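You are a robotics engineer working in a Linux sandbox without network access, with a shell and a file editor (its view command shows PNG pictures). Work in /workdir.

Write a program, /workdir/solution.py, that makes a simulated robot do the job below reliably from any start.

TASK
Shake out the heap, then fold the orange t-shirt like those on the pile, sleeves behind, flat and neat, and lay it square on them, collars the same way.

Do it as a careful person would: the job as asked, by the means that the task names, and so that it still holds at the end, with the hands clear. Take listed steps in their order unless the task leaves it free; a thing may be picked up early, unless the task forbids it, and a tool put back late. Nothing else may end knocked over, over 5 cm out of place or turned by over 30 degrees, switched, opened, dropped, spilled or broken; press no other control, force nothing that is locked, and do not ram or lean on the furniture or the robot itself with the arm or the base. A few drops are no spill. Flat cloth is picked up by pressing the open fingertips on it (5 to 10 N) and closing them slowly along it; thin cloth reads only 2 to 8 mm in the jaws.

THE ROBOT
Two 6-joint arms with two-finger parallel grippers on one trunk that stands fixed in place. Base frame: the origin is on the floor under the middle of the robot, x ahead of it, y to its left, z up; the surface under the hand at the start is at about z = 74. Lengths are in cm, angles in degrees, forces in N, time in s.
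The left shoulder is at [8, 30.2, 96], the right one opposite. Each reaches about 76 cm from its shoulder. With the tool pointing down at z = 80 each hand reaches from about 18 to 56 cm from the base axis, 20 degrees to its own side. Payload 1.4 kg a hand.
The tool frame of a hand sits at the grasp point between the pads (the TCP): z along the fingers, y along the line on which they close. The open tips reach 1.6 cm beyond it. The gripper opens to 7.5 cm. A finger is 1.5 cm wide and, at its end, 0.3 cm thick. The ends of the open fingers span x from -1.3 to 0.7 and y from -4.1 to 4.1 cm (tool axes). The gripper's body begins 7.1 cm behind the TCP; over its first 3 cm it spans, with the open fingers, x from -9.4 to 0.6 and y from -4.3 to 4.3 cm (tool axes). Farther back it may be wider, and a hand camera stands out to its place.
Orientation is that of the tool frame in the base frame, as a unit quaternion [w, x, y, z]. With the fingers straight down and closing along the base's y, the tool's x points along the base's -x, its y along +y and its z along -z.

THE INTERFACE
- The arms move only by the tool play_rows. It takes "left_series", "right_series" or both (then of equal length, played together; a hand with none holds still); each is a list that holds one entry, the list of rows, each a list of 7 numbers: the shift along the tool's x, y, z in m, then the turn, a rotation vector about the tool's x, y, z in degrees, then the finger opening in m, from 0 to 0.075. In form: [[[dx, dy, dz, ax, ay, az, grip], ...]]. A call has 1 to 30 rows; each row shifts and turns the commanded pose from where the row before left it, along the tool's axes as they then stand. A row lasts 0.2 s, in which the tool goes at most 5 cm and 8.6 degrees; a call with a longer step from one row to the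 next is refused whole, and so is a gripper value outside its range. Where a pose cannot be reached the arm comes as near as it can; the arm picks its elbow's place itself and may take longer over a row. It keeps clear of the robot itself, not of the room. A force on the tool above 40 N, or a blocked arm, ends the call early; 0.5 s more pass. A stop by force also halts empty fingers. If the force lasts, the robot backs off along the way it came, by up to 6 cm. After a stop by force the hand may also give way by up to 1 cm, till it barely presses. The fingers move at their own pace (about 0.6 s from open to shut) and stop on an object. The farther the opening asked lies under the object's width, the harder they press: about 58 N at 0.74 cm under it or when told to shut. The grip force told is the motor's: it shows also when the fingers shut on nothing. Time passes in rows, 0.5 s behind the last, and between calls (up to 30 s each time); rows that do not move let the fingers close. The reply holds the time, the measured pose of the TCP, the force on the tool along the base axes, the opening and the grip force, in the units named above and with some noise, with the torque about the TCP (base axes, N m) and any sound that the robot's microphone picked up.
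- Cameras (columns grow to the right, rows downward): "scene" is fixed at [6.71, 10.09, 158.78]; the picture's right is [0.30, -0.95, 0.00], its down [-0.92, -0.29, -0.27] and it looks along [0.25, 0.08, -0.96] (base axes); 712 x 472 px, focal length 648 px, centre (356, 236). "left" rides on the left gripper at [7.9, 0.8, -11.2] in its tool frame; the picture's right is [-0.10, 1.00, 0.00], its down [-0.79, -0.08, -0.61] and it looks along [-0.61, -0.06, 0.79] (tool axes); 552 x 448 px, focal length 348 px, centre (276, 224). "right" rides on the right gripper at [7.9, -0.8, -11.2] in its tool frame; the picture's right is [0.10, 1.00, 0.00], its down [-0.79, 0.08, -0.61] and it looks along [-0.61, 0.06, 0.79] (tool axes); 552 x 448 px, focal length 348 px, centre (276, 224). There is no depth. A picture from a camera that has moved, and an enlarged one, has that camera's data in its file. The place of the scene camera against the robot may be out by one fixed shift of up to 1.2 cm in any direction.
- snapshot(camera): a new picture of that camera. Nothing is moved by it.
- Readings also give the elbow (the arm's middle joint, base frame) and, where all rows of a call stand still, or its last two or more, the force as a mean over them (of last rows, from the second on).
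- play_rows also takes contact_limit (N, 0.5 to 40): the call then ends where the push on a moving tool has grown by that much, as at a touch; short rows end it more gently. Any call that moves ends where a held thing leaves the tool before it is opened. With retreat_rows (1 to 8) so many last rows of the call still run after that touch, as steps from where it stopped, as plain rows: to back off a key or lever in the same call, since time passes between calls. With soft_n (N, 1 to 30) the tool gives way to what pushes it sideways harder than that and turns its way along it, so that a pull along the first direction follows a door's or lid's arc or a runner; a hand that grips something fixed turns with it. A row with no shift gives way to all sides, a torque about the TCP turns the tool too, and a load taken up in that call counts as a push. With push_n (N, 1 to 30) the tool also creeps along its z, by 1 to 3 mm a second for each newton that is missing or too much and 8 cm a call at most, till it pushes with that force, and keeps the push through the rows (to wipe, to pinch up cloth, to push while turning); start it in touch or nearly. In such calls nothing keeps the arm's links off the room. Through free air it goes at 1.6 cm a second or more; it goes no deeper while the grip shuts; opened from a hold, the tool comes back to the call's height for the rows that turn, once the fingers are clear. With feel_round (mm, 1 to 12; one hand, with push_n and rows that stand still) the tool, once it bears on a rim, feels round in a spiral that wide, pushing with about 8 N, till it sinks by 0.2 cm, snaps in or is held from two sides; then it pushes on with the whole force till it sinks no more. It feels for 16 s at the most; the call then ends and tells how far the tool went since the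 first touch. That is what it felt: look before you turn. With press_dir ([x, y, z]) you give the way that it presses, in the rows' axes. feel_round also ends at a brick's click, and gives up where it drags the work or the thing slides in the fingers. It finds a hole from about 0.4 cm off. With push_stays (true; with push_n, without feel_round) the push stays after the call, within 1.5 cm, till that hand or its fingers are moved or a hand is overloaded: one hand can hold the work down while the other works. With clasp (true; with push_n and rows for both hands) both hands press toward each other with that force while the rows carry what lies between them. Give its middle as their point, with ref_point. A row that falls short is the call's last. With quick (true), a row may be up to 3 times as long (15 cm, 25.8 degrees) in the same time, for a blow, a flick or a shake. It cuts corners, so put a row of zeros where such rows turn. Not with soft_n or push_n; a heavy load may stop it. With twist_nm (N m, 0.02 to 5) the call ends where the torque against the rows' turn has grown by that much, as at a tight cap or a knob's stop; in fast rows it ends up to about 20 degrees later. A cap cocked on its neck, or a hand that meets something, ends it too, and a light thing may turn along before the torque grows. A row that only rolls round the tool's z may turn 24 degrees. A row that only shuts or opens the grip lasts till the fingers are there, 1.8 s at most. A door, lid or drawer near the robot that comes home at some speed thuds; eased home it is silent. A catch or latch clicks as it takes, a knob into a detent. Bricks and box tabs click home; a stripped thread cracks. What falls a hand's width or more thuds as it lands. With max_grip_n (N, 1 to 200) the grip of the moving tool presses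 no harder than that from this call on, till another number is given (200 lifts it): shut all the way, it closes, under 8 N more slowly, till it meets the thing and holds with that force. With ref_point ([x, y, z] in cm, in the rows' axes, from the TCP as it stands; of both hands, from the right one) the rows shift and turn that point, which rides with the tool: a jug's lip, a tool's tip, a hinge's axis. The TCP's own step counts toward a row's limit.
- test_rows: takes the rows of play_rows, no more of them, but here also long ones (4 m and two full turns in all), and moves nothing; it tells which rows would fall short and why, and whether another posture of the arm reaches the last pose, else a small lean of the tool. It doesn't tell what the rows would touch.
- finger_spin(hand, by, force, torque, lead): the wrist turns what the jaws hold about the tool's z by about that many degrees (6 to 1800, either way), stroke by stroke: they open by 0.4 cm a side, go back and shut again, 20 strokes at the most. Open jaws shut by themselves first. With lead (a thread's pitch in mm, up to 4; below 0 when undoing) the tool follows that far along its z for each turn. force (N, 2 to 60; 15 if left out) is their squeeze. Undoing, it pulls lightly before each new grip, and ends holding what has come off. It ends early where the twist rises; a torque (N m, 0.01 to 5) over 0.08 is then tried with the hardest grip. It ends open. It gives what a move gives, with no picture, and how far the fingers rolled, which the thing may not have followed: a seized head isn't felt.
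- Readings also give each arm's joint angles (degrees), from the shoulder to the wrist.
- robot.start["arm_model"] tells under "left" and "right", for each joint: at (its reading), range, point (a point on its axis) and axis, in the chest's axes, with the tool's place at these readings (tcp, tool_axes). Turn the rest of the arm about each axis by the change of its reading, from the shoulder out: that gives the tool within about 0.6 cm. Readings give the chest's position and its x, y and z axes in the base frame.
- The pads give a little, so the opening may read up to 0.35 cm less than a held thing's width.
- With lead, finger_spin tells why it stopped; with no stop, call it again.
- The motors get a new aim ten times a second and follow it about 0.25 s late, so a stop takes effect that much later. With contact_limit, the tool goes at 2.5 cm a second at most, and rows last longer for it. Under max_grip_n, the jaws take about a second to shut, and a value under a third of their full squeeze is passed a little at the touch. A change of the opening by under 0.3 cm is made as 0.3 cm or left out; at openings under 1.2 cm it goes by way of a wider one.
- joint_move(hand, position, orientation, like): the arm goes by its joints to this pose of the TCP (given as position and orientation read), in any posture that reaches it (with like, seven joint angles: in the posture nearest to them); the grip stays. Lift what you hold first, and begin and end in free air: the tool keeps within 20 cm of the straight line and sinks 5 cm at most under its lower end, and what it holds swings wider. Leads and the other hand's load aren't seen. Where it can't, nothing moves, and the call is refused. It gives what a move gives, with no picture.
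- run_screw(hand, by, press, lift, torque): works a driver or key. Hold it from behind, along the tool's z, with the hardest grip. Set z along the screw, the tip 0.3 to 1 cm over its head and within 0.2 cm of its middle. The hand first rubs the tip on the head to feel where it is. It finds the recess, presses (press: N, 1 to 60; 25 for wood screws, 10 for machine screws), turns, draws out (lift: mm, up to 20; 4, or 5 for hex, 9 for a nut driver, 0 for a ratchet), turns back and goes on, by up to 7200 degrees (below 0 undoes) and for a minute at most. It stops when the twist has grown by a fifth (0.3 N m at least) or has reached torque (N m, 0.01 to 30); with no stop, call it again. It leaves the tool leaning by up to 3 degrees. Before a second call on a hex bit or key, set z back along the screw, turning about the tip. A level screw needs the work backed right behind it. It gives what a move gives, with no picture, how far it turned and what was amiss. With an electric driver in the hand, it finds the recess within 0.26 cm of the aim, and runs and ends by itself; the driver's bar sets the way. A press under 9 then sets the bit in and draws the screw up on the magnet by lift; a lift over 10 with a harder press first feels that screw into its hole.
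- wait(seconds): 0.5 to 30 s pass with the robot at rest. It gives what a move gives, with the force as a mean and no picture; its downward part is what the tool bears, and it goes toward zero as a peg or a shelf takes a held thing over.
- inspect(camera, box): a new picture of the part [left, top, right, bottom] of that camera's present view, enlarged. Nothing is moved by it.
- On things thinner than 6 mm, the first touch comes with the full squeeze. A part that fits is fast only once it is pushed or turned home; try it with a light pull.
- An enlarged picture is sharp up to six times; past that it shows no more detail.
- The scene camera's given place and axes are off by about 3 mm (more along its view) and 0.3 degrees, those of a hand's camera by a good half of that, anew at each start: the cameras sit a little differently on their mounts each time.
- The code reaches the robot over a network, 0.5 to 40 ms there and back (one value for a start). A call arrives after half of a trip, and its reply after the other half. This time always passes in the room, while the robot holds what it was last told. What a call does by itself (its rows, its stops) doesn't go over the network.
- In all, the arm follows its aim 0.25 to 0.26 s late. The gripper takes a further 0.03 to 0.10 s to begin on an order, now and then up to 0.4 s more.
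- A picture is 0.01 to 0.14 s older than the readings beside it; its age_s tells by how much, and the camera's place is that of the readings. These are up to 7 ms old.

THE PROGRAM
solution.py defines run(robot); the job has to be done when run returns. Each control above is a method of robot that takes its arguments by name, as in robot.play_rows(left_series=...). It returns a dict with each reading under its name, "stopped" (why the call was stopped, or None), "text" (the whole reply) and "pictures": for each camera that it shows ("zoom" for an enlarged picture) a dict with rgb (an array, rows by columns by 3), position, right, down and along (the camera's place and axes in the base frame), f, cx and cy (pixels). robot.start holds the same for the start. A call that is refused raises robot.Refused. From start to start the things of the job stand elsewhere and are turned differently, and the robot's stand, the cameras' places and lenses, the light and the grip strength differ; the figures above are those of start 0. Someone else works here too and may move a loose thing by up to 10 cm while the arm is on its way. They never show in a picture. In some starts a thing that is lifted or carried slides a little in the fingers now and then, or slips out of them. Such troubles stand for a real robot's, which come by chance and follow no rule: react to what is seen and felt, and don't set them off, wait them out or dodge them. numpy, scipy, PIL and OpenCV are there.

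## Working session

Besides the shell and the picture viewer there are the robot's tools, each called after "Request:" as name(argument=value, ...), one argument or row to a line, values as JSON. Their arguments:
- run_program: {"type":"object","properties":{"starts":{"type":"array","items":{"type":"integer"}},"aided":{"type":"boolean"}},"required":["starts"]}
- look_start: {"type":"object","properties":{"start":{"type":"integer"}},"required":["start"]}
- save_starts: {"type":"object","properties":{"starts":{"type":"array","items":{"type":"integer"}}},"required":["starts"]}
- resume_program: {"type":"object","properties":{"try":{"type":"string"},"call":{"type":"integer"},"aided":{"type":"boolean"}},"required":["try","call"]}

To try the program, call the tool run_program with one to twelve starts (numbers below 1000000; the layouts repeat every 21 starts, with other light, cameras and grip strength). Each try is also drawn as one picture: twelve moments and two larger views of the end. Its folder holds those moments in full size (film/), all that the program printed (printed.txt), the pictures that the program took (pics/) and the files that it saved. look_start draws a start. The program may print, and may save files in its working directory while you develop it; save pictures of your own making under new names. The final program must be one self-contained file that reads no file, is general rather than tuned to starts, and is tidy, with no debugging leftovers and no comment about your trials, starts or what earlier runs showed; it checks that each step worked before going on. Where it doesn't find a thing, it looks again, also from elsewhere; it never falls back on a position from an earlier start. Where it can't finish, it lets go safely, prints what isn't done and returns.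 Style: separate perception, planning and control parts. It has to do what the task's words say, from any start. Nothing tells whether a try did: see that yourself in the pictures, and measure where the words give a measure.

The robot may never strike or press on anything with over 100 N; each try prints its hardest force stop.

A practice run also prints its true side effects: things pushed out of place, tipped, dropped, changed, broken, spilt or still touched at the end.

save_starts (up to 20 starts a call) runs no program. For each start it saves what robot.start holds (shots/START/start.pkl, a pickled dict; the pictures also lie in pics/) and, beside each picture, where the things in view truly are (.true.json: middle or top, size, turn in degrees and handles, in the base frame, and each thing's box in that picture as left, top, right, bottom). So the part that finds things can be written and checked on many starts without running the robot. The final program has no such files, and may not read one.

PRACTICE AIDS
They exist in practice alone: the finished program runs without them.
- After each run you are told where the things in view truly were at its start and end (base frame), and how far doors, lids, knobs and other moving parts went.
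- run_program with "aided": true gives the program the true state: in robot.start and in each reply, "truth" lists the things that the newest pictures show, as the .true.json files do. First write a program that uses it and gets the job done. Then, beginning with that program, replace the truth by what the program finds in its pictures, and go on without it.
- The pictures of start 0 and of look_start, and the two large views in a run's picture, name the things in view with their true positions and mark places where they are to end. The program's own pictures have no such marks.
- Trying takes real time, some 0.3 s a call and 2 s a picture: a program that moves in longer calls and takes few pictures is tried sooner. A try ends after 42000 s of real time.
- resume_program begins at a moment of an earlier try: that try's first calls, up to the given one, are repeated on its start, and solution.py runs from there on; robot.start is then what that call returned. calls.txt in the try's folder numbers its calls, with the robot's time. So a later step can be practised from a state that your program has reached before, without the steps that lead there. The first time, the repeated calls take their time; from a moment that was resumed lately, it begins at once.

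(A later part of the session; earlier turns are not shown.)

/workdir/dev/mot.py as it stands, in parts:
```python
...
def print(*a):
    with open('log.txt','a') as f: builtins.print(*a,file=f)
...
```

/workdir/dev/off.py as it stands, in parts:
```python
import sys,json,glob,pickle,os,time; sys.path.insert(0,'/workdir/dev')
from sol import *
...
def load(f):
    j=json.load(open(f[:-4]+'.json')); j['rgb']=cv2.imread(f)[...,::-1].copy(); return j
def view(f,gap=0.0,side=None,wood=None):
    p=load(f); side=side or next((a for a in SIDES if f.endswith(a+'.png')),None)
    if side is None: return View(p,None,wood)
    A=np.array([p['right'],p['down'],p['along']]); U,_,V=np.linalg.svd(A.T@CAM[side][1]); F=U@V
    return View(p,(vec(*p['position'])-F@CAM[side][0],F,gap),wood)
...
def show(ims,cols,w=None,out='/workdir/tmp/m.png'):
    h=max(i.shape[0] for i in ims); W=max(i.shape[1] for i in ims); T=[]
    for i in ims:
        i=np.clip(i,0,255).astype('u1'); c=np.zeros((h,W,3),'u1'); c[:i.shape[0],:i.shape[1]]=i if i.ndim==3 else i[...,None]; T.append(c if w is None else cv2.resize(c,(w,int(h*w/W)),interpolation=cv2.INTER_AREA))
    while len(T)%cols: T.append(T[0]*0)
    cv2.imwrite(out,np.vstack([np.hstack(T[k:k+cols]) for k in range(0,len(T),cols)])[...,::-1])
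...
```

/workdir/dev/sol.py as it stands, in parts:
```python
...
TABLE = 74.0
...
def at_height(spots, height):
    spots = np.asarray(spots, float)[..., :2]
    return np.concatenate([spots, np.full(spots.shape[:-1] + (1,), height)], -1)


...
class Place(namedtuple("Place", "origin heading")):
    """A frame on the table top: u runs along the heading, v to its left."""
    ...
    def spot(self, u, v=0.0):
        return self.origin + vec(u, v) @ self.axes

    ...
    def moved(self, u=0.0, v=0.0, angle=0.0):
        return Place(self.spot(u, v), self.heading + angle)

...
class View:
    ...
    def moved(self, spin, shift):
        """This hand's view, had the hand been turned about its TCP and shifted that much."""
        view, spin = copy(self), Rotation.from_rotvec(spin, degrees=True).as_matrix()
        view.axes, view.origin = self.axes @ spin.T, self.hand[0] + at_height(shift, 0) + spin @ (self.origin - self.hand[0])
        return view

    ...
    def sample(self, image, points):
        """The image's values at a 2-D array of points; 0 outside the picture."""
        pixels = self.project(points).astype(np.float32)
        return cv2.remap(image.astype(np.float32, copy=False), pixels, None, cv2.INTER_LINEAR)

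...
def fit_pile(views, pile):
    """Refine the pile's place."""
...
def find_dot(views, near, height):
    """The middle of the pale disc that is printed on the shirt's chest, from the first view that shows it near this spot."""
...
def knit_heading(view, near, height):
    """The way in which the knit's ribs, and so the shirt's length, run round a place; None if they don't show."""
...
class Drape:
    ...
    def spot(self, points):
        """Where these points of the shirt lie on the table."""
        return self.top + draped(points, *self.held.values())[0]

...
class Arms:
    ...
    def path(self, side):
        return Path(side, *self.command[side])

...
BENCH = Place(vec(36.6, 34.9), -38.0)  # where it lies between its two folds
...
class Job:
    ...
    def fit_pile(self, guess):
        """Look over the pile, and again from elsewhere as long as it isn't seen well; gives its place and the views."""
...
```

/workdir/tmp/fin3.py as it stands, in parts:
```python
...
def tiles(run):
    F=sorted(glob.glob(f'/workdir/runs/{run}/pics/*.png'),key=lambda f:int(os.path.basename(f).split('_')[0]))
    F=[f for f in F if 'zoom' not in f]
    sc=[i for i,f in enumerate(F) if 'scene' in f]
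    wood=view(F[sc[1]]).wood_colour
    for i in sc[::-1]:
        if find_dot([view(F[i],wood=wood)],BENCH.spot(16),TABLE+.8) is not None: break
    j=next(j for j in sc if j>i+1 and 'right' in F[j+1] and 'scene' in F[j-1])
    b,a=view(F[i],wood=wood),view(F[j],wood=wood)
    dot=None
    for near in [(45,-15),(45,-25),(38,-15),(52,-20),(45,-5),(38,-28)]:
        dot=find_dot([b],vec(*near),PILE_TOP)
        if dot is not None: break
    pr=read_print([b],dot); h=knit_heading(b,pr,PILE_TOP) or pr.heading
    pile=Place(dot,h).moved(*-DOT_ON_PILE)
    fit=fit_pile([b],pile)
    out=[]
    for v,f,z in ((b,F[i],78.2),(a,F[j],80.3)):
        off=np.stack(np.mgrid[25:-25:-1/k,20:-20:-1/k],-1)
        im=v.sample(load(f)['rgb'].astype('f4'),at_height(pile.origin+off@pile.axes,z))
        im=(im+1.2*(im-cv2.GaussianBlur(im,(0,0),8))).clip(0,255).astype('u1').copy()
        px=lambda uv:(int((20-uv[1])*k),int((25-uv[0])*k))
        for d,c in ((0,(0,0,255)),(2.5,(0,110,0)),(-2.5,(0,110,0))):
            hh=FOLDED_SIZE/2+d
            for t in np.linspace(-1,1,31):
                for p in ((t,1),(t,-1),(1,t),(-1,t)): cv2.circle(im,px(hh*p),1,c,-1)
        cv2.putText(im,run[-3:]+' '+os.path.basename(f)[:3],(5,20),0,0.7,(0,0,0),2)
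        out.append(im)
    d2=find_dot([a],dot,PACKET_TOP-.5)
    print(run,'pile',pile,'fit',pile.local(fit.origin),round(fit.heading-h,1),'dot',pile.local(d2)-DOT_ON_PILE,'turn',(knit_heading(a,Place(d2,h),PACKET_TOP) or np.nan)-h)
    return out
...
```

View /workdir/tmp/m1.png

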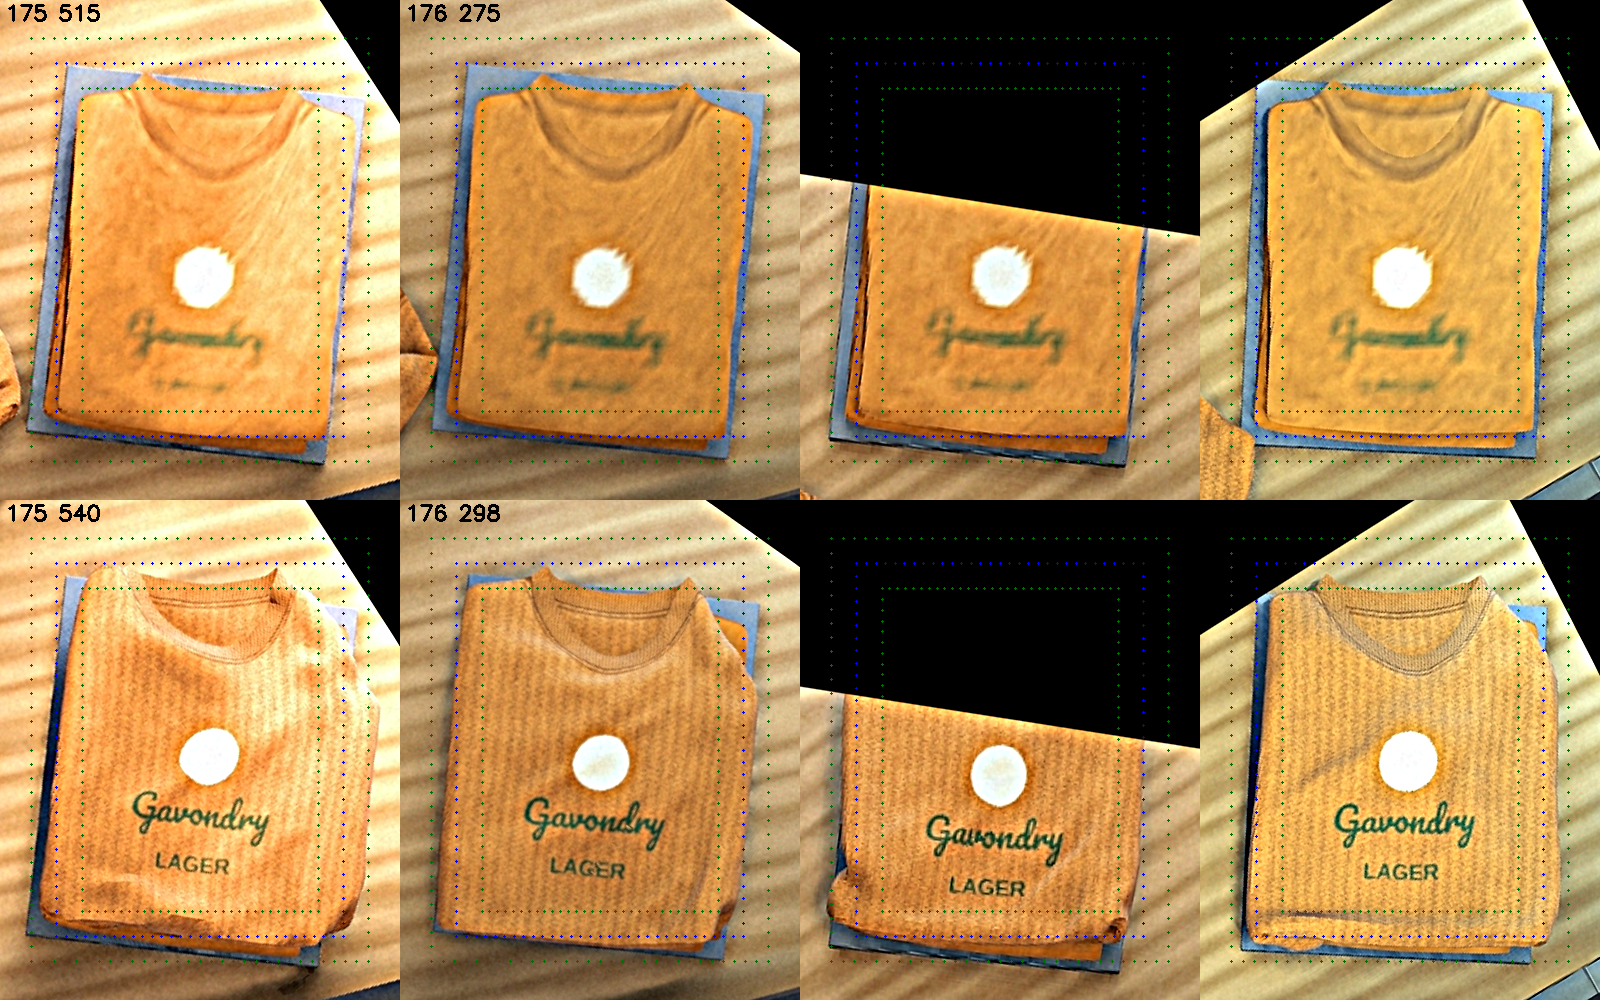

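View /workdir/tmp/m2.png

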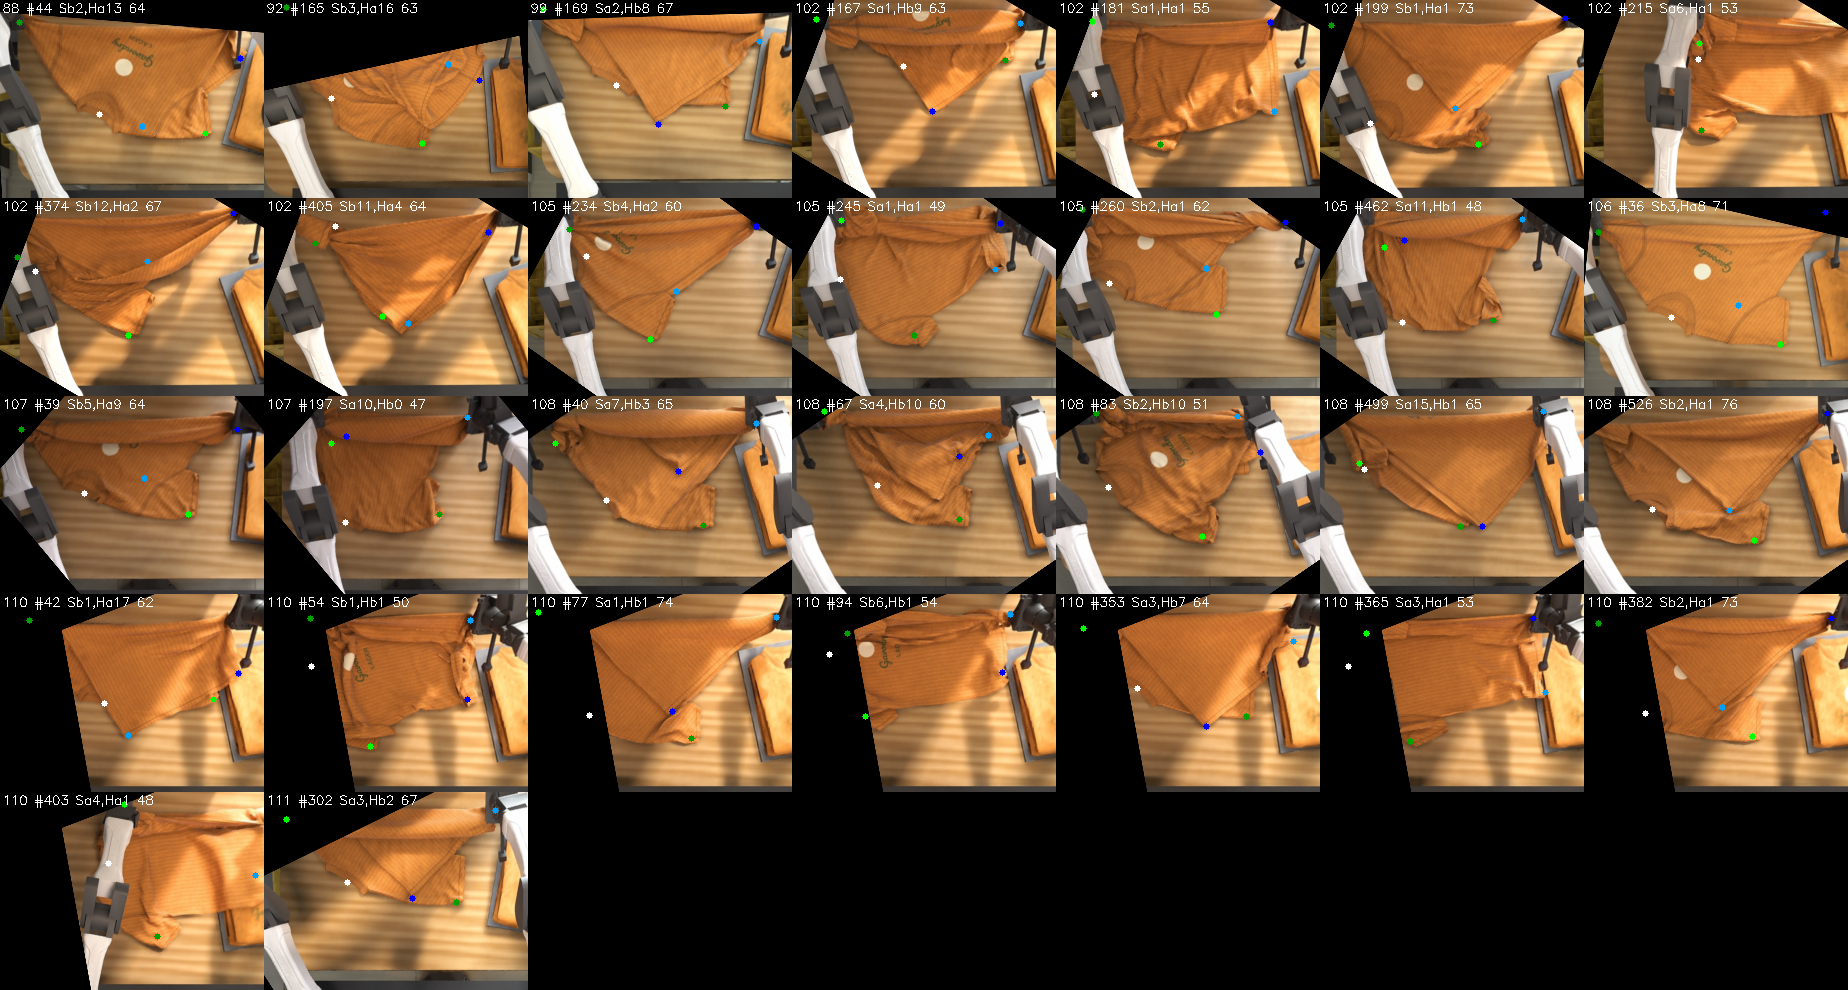

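View /workdir/tmp/m3.png

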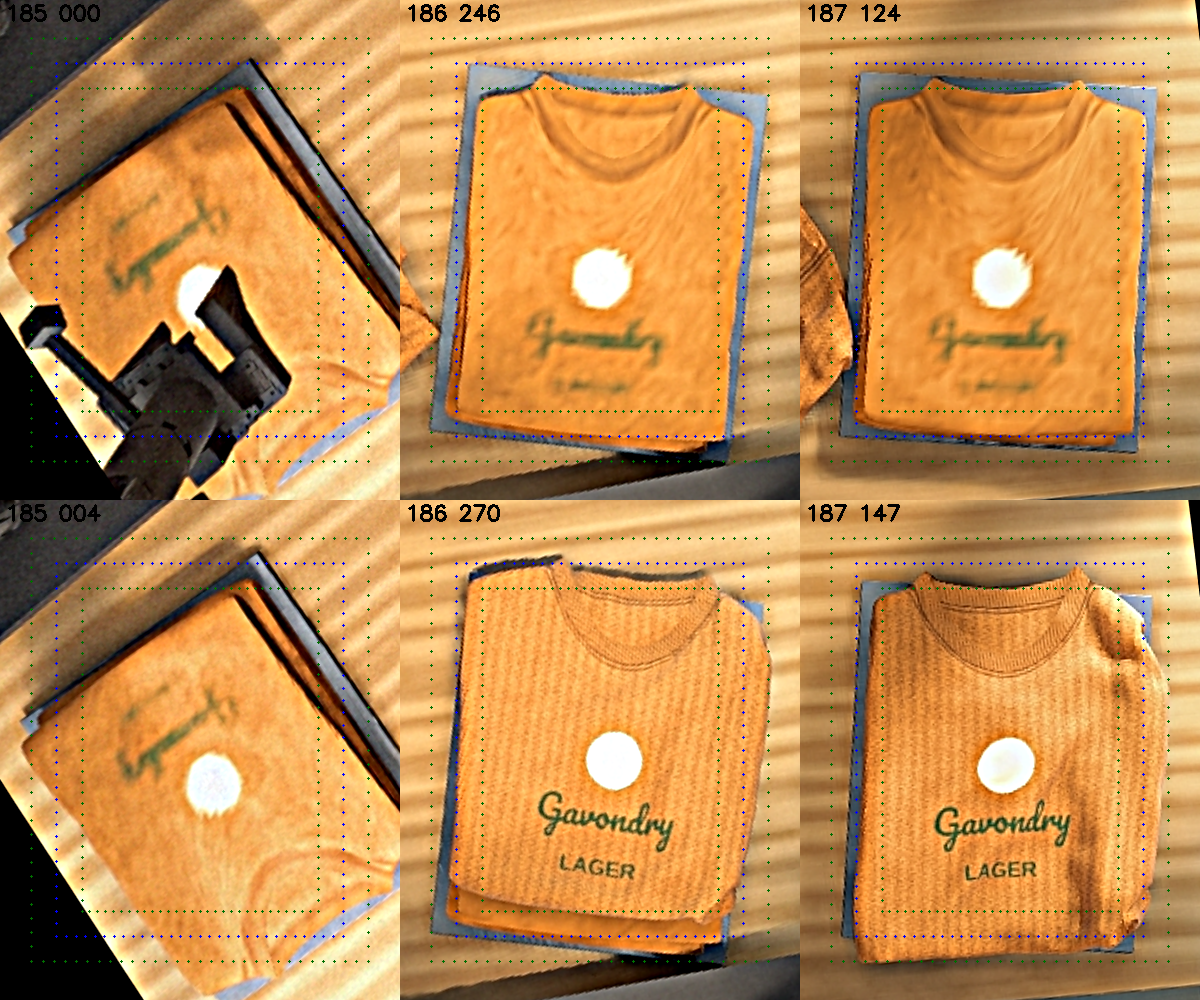

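```bash
cd /workdir; for s in 183 184 185; do echo $s; ls runs/065_start$s/pics/*.png | tail -45 | xargs -n1 basename | sed 's/.png//' | tr '\n' ' '; echo; done
python3 - <<'E'
import re
s=open('/workdir/tmp/fin3.py').read()
s=s.replace("    fit=fit_pile([b],pile)\n","    fit=fit_pile([b],pile); h=fit.heading; pile=Place(dot,h).moved(2.3,0)\n")
s=s.replace("if find_dot([view(F[i],wood=wood)],BENCH.spot(16),TABLE+.8) is not None: break","z=F[i].replace(os.path.basename(F[i]),'%03d_zoom.png'%(int(os.path.basename(F[i])[:3])+1))\n        if find_dot([view(f,wood=wood) for f in (F[i],z) if os.path.exists(f)],BENCH.spot(16),TABLE+.8) is not None: break")
s=s.replace("((0,(0,0,255)),(2.5,(0,110,0)),(-2.5,(0,110,0)))","((0,(0,0,255)),(2.5,(0,110,0)),(-2.5,(0,110,0)))")
open('/workdir/tmp/fin3.py','w').write(s)
E
rm tmp/m1.png tmp/m2.png tmp/m3.png
python3 tmp/fin3.py m1.png 175 176 177 179 & python3 tmp/fin3.py m2.png 181 182 186 187 & wait
```

```text
183
090_left 092_right 095_left 098_left 105_scene 107_right 119_scene 122_scene 124_right 137_scene 140_scene 142_left 152_scene 155_scene 157_left 158_right 171_scene 173_left 174_zoom 176_right 178_left 179_right 184_left 193_scene 194_scene 196_right 198_right 200_right 214_scene 216_right 218_right 220_scene 222_left 223_right 231_scene 242_scene 244_right 246_right 249_scene 251_right 253_right 264_scene 266_right 268_right 270_right 
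184
136_right 148_scene 151_scene 154_scene 155_zoom 157_right 169_scene 172_scene 174_left 184_scene 187_scene 188_zoom 190_left 192_left 193_right 204_scene 205_zoom 207_left 209_right 211_left 212_right 221_scene 222_zoom 224_left 226_scene 227_zoom 229_right 231_right 246_scene 247_zoom 249_right 251_scene 252_zoom 254_left 256_left 257_right 265_scene 266_zoom 276_scene 278_right 281_scene 283_right 295_scene 297_right 299_right 
185
473_left 482_scene 483_zoom 486_scene 487_zoom 489_left 491_left 492_right 503_scene 504_zoom 506_left 508_right 510_left 511_right 519_scene 520_zoom 522_left 524_right 526_scene 527_zoom 529_right 530_zoom 543_scene 544_zoom 546_right 547_zoom 549_scene 550_zoom 552_left 554_right 556_left 557_right 564_scene 565_zoom 575_scene 576_zoom 578_right 581_scene 582_zoom 584_right 585_zoom 597_scene 598_zoom 600_right 601_zoom 
065_start175 pile Place(origin=array([ 43.1, -20.9]), heading=np.float64(-21.68588174264859)) fit [0.5 0.1] 0.0 dot [ 2.6 -0.5] turn 0.0
065_start176 pile Place(origin=array([ 44.6, -19.7]), heading=np.float64(-20.75210997137711)) fit [0.2 0.2] 0.0 dot [1.9 0.2] turn -1.0
065_start177 pile Place(origin=array([ 54.2, -28.4]), heading=np.float64(-40.54953166420784)) fit [0.8 0.3] 0.0 dot [0.4 0.4] turn 0.5
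065_start179 pile Place(origin=array([ 47.6, -24.9]), heading=np.float64(-32.565205376605924)) fit [0.5 0.2] 0.0 dot [ 1.8 -0.6] turn 0.0
065_start181 pile Place(origin=array([ 42.2, -17.9]), heading=np.float64(-17.437196732981292)) fit [-0.   0.2] 0.0 dot [ 0.7 -0.8] turn 1.0
065_start182 pile Place(origin=array([ 42.2, -18. ]), heading=np.float64(-17.861507674752644)) fit [0.3 0.2] 0.0 dot [ 1.5 -0. ] turn 1.5
065_start186 pile Place(origin=array([ 40.3, -20.1]), heading=np.float64(-16.515997401238828)) fit [-0.8  0.1] 0.0 dot [ 2.3 -1.2] turn -2.0
065_start187 pile Place(origin=array([ 44.6, -18. ]), heading=np.float64(-8.49064825432569)) fit [0.  0.2] 0.0 dot [ 1.7 -0.5] turn 1.5
```

View /workdir/tmp/m1.png

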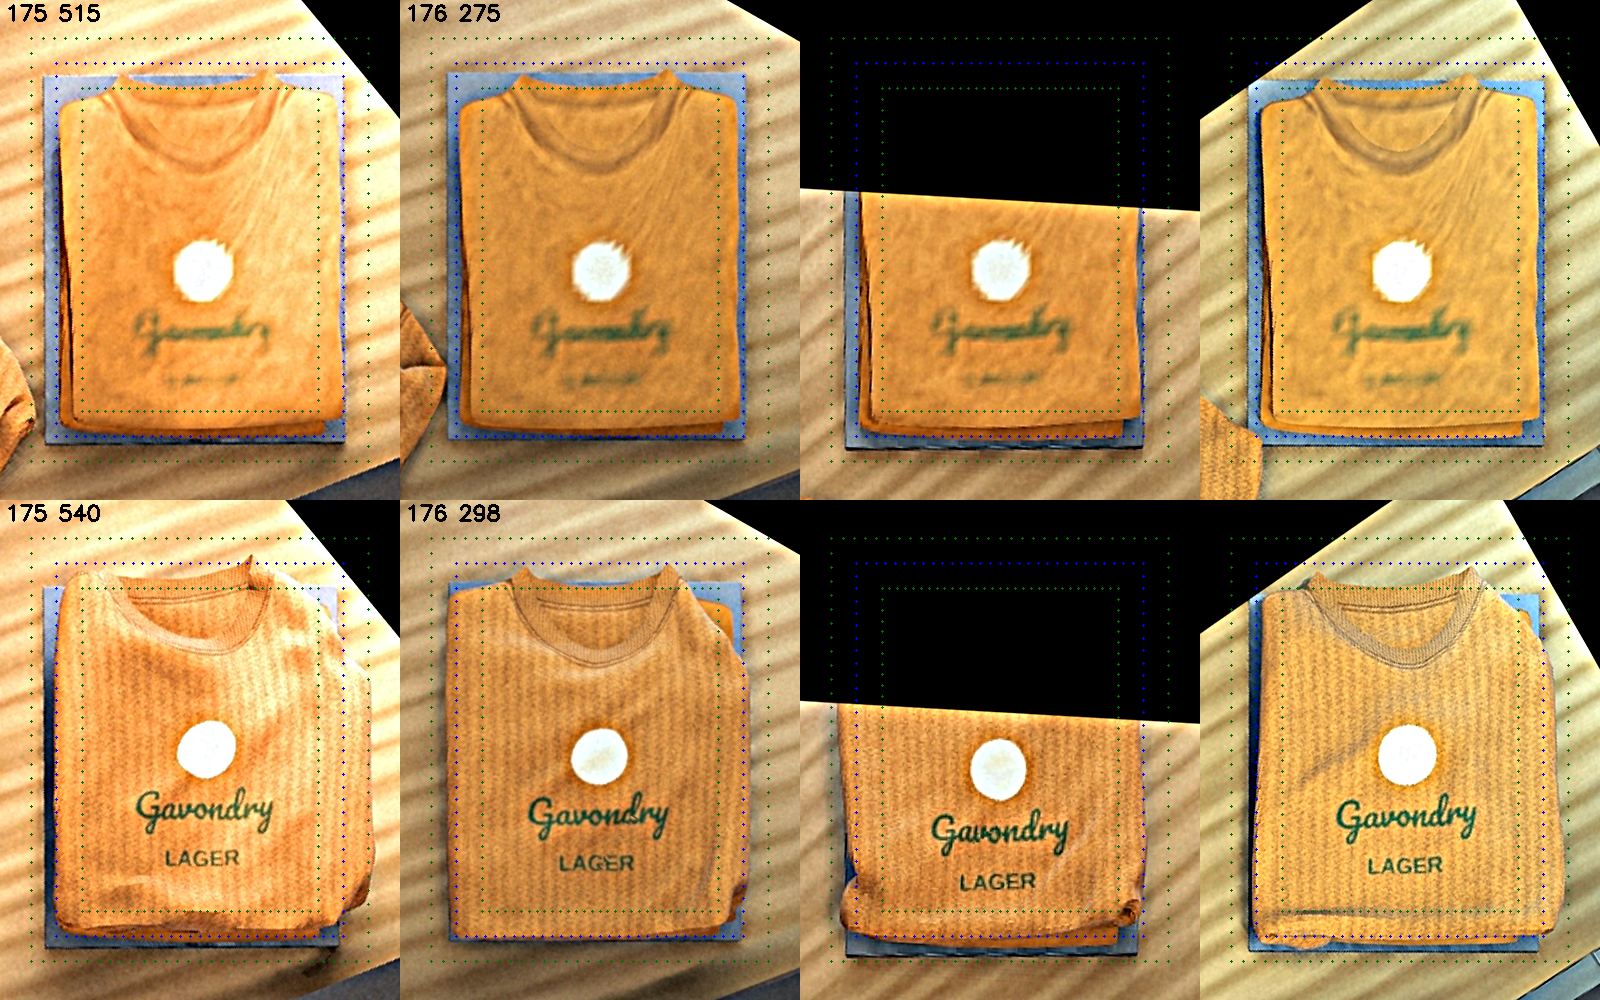

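View /workdir/tmp/m2.png

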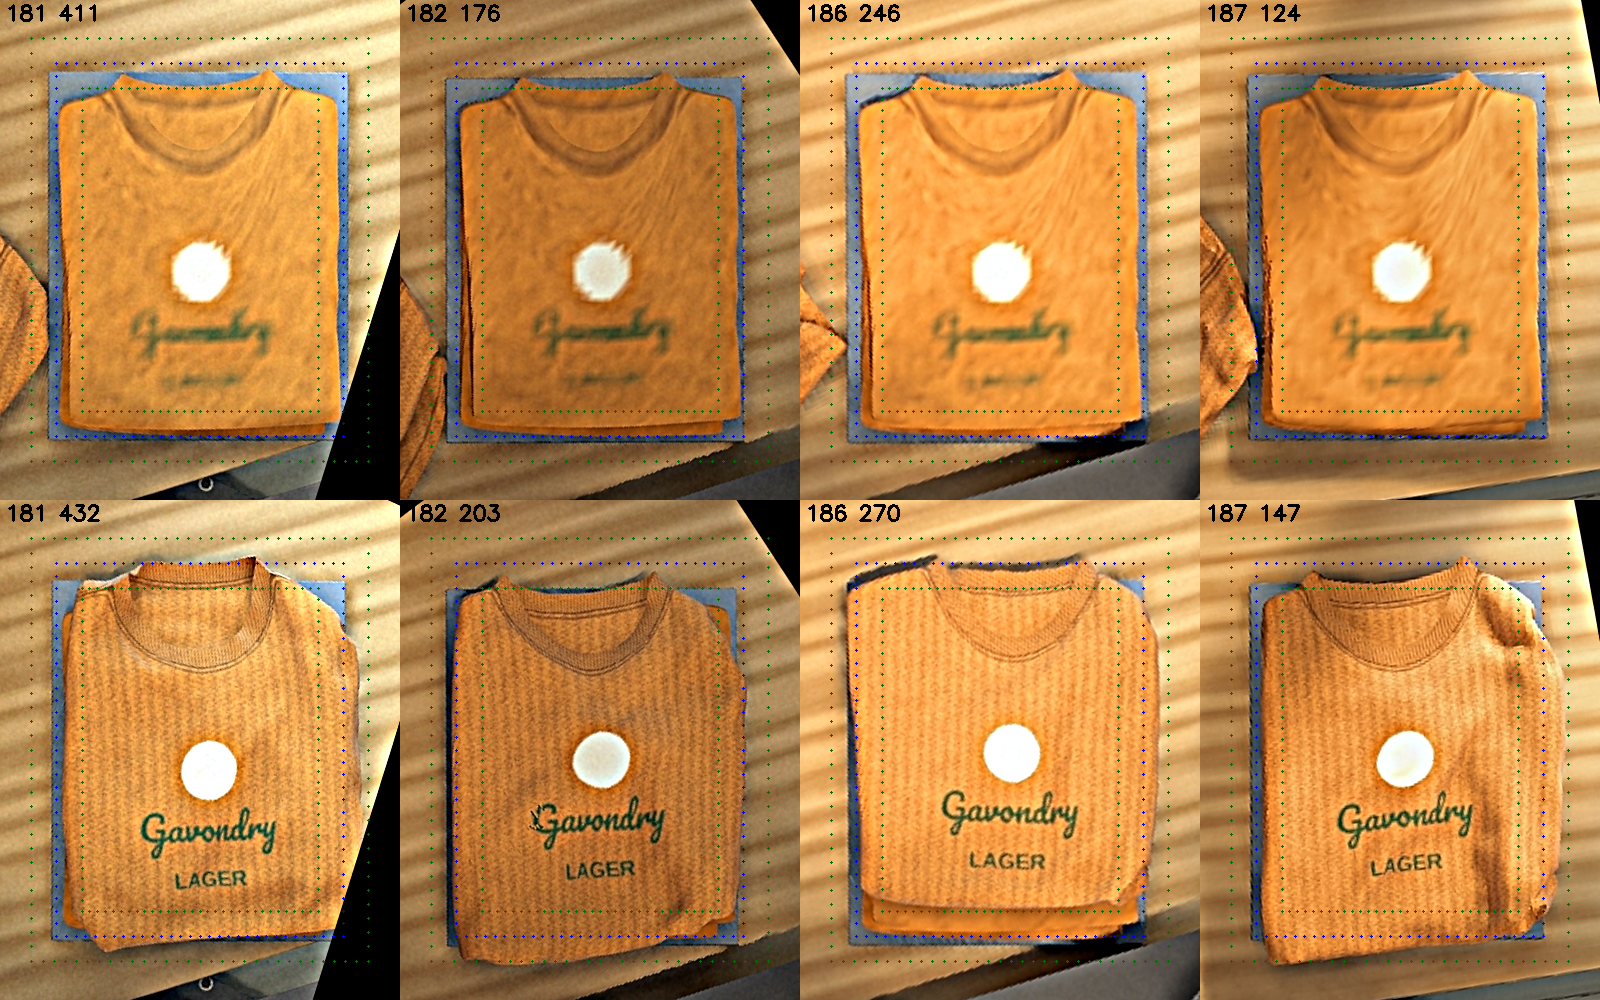

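```bash
cd /workdir; cat > tmp/fin4.py <<'E'
import sys,re; sys.path.insert(0,'/workdir/dev')
from off import *
k=6
def tile(run,n):
    f=f'/workdir/runs/065_start{run}/pics/{n:03d}_scene.png'
    F=sorted(glob.glob(f'/workdir/runs/065_start{run}/pics/*_scene.png'))
    wood=view(F[1]).wood_colour
    b=view(f,wood=wood); z=f.replace('%03d_scene'%n,'%03d_zoom'%(n+1)); V=[b]+([view(z,wood=wood)] if os.path.exists(z) else [])
    dot=find_dot(V,BENCH.spot(16),TABLE+.8)
    if dot is None: dot=BENCH.spot(16); print('no dot')
    h=knit_heading(b,Place(dot,BENCH.heading),TABLE+.8)
    print(run,dot,h)
    P=Place(dot,h or BENCH.heading)
    off=np.stack(np.mgrid[26:-24:-1/k,36:-36:-1/k],-1)
    im=b.sample(load(f)['rgb'].astype('f4'),at_height(P.origin+off@P.axes,TABLE+.8)).clip(0,255).astype('u1').copy()
    px=lambda uv:(int((36-uv[1])*k),int((26-uv[0])*k))
    cv2.rectangle(im,px((20.3,14.3)),px((-16.9,-14.3)),(0,0,255),1)
    cv2.putText(im,str(run),(5,20),0,0.7,(255,255,255),2)
    return im
show([tile(*a) for a in ((175,515),(176,275),(179,213),(181,411),(182,176),(183,220),(184,251),(185,549),(186,246),(187,124))],4)
E
ls runs/065_start179/pics/*scene.png | tail -8;  ls runs/065_start177/pics/*.png | tail -16 | xargs -n1 basename | tr '\n' ' '
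cat > tmp/fin5.py <<'E'
import sys,re; sys.path.insert(0,'/workdir/dev')
from off import *
L=[(183,'216_right'),(183,'244_right'),(183,'251_right'),(184,'249_right'),(184,'278_right'),(184,'276_scene'),(185,'549_scene'),(185,'575_scene'),(185,'578_right'),(177,'261_right'),(177,'266_right'),(187,'149_right')]
show([load(f'/workdir/runs/065_start{s}/pics/{n}.png')['rgb'][:, -552:] for s,n in L],3,out='/workdir/tmp/m1.png')
E
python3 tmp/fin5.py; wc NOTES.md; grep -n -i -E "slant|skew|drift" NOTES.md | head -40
```

```text
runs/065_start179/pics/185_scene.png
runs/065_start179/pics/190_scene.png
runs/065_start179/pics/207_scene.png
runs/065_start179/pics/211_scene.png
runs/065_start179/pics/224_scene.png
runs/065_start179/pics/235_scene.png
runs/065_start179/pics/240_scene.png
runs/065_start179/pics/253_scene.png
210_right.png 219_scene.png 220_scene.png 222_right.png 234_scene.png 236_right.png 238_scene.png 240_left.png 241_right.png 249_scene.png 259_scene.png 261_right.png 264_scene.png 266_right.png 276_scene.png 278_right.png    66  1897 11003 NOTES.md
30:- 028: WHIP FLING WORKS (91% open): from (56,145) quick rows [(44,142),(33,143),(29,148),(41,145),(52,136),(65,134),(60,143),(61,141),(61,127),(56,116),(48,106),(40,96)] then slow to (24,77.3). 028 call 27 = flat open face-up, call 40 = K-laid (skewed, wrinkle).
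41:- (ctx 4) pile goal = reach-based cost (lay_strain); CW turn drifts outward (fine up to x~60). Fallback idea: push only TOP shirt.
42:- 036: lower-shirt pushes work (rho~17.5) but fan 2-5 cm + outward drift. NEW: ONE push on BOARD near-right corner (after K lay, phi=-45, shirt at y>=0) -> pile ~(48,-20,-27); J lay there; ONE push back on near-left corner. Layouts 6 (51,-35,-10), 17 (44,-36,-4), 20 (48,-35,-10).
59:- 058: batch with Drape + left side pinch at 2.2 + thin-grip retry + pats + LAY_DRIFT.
```

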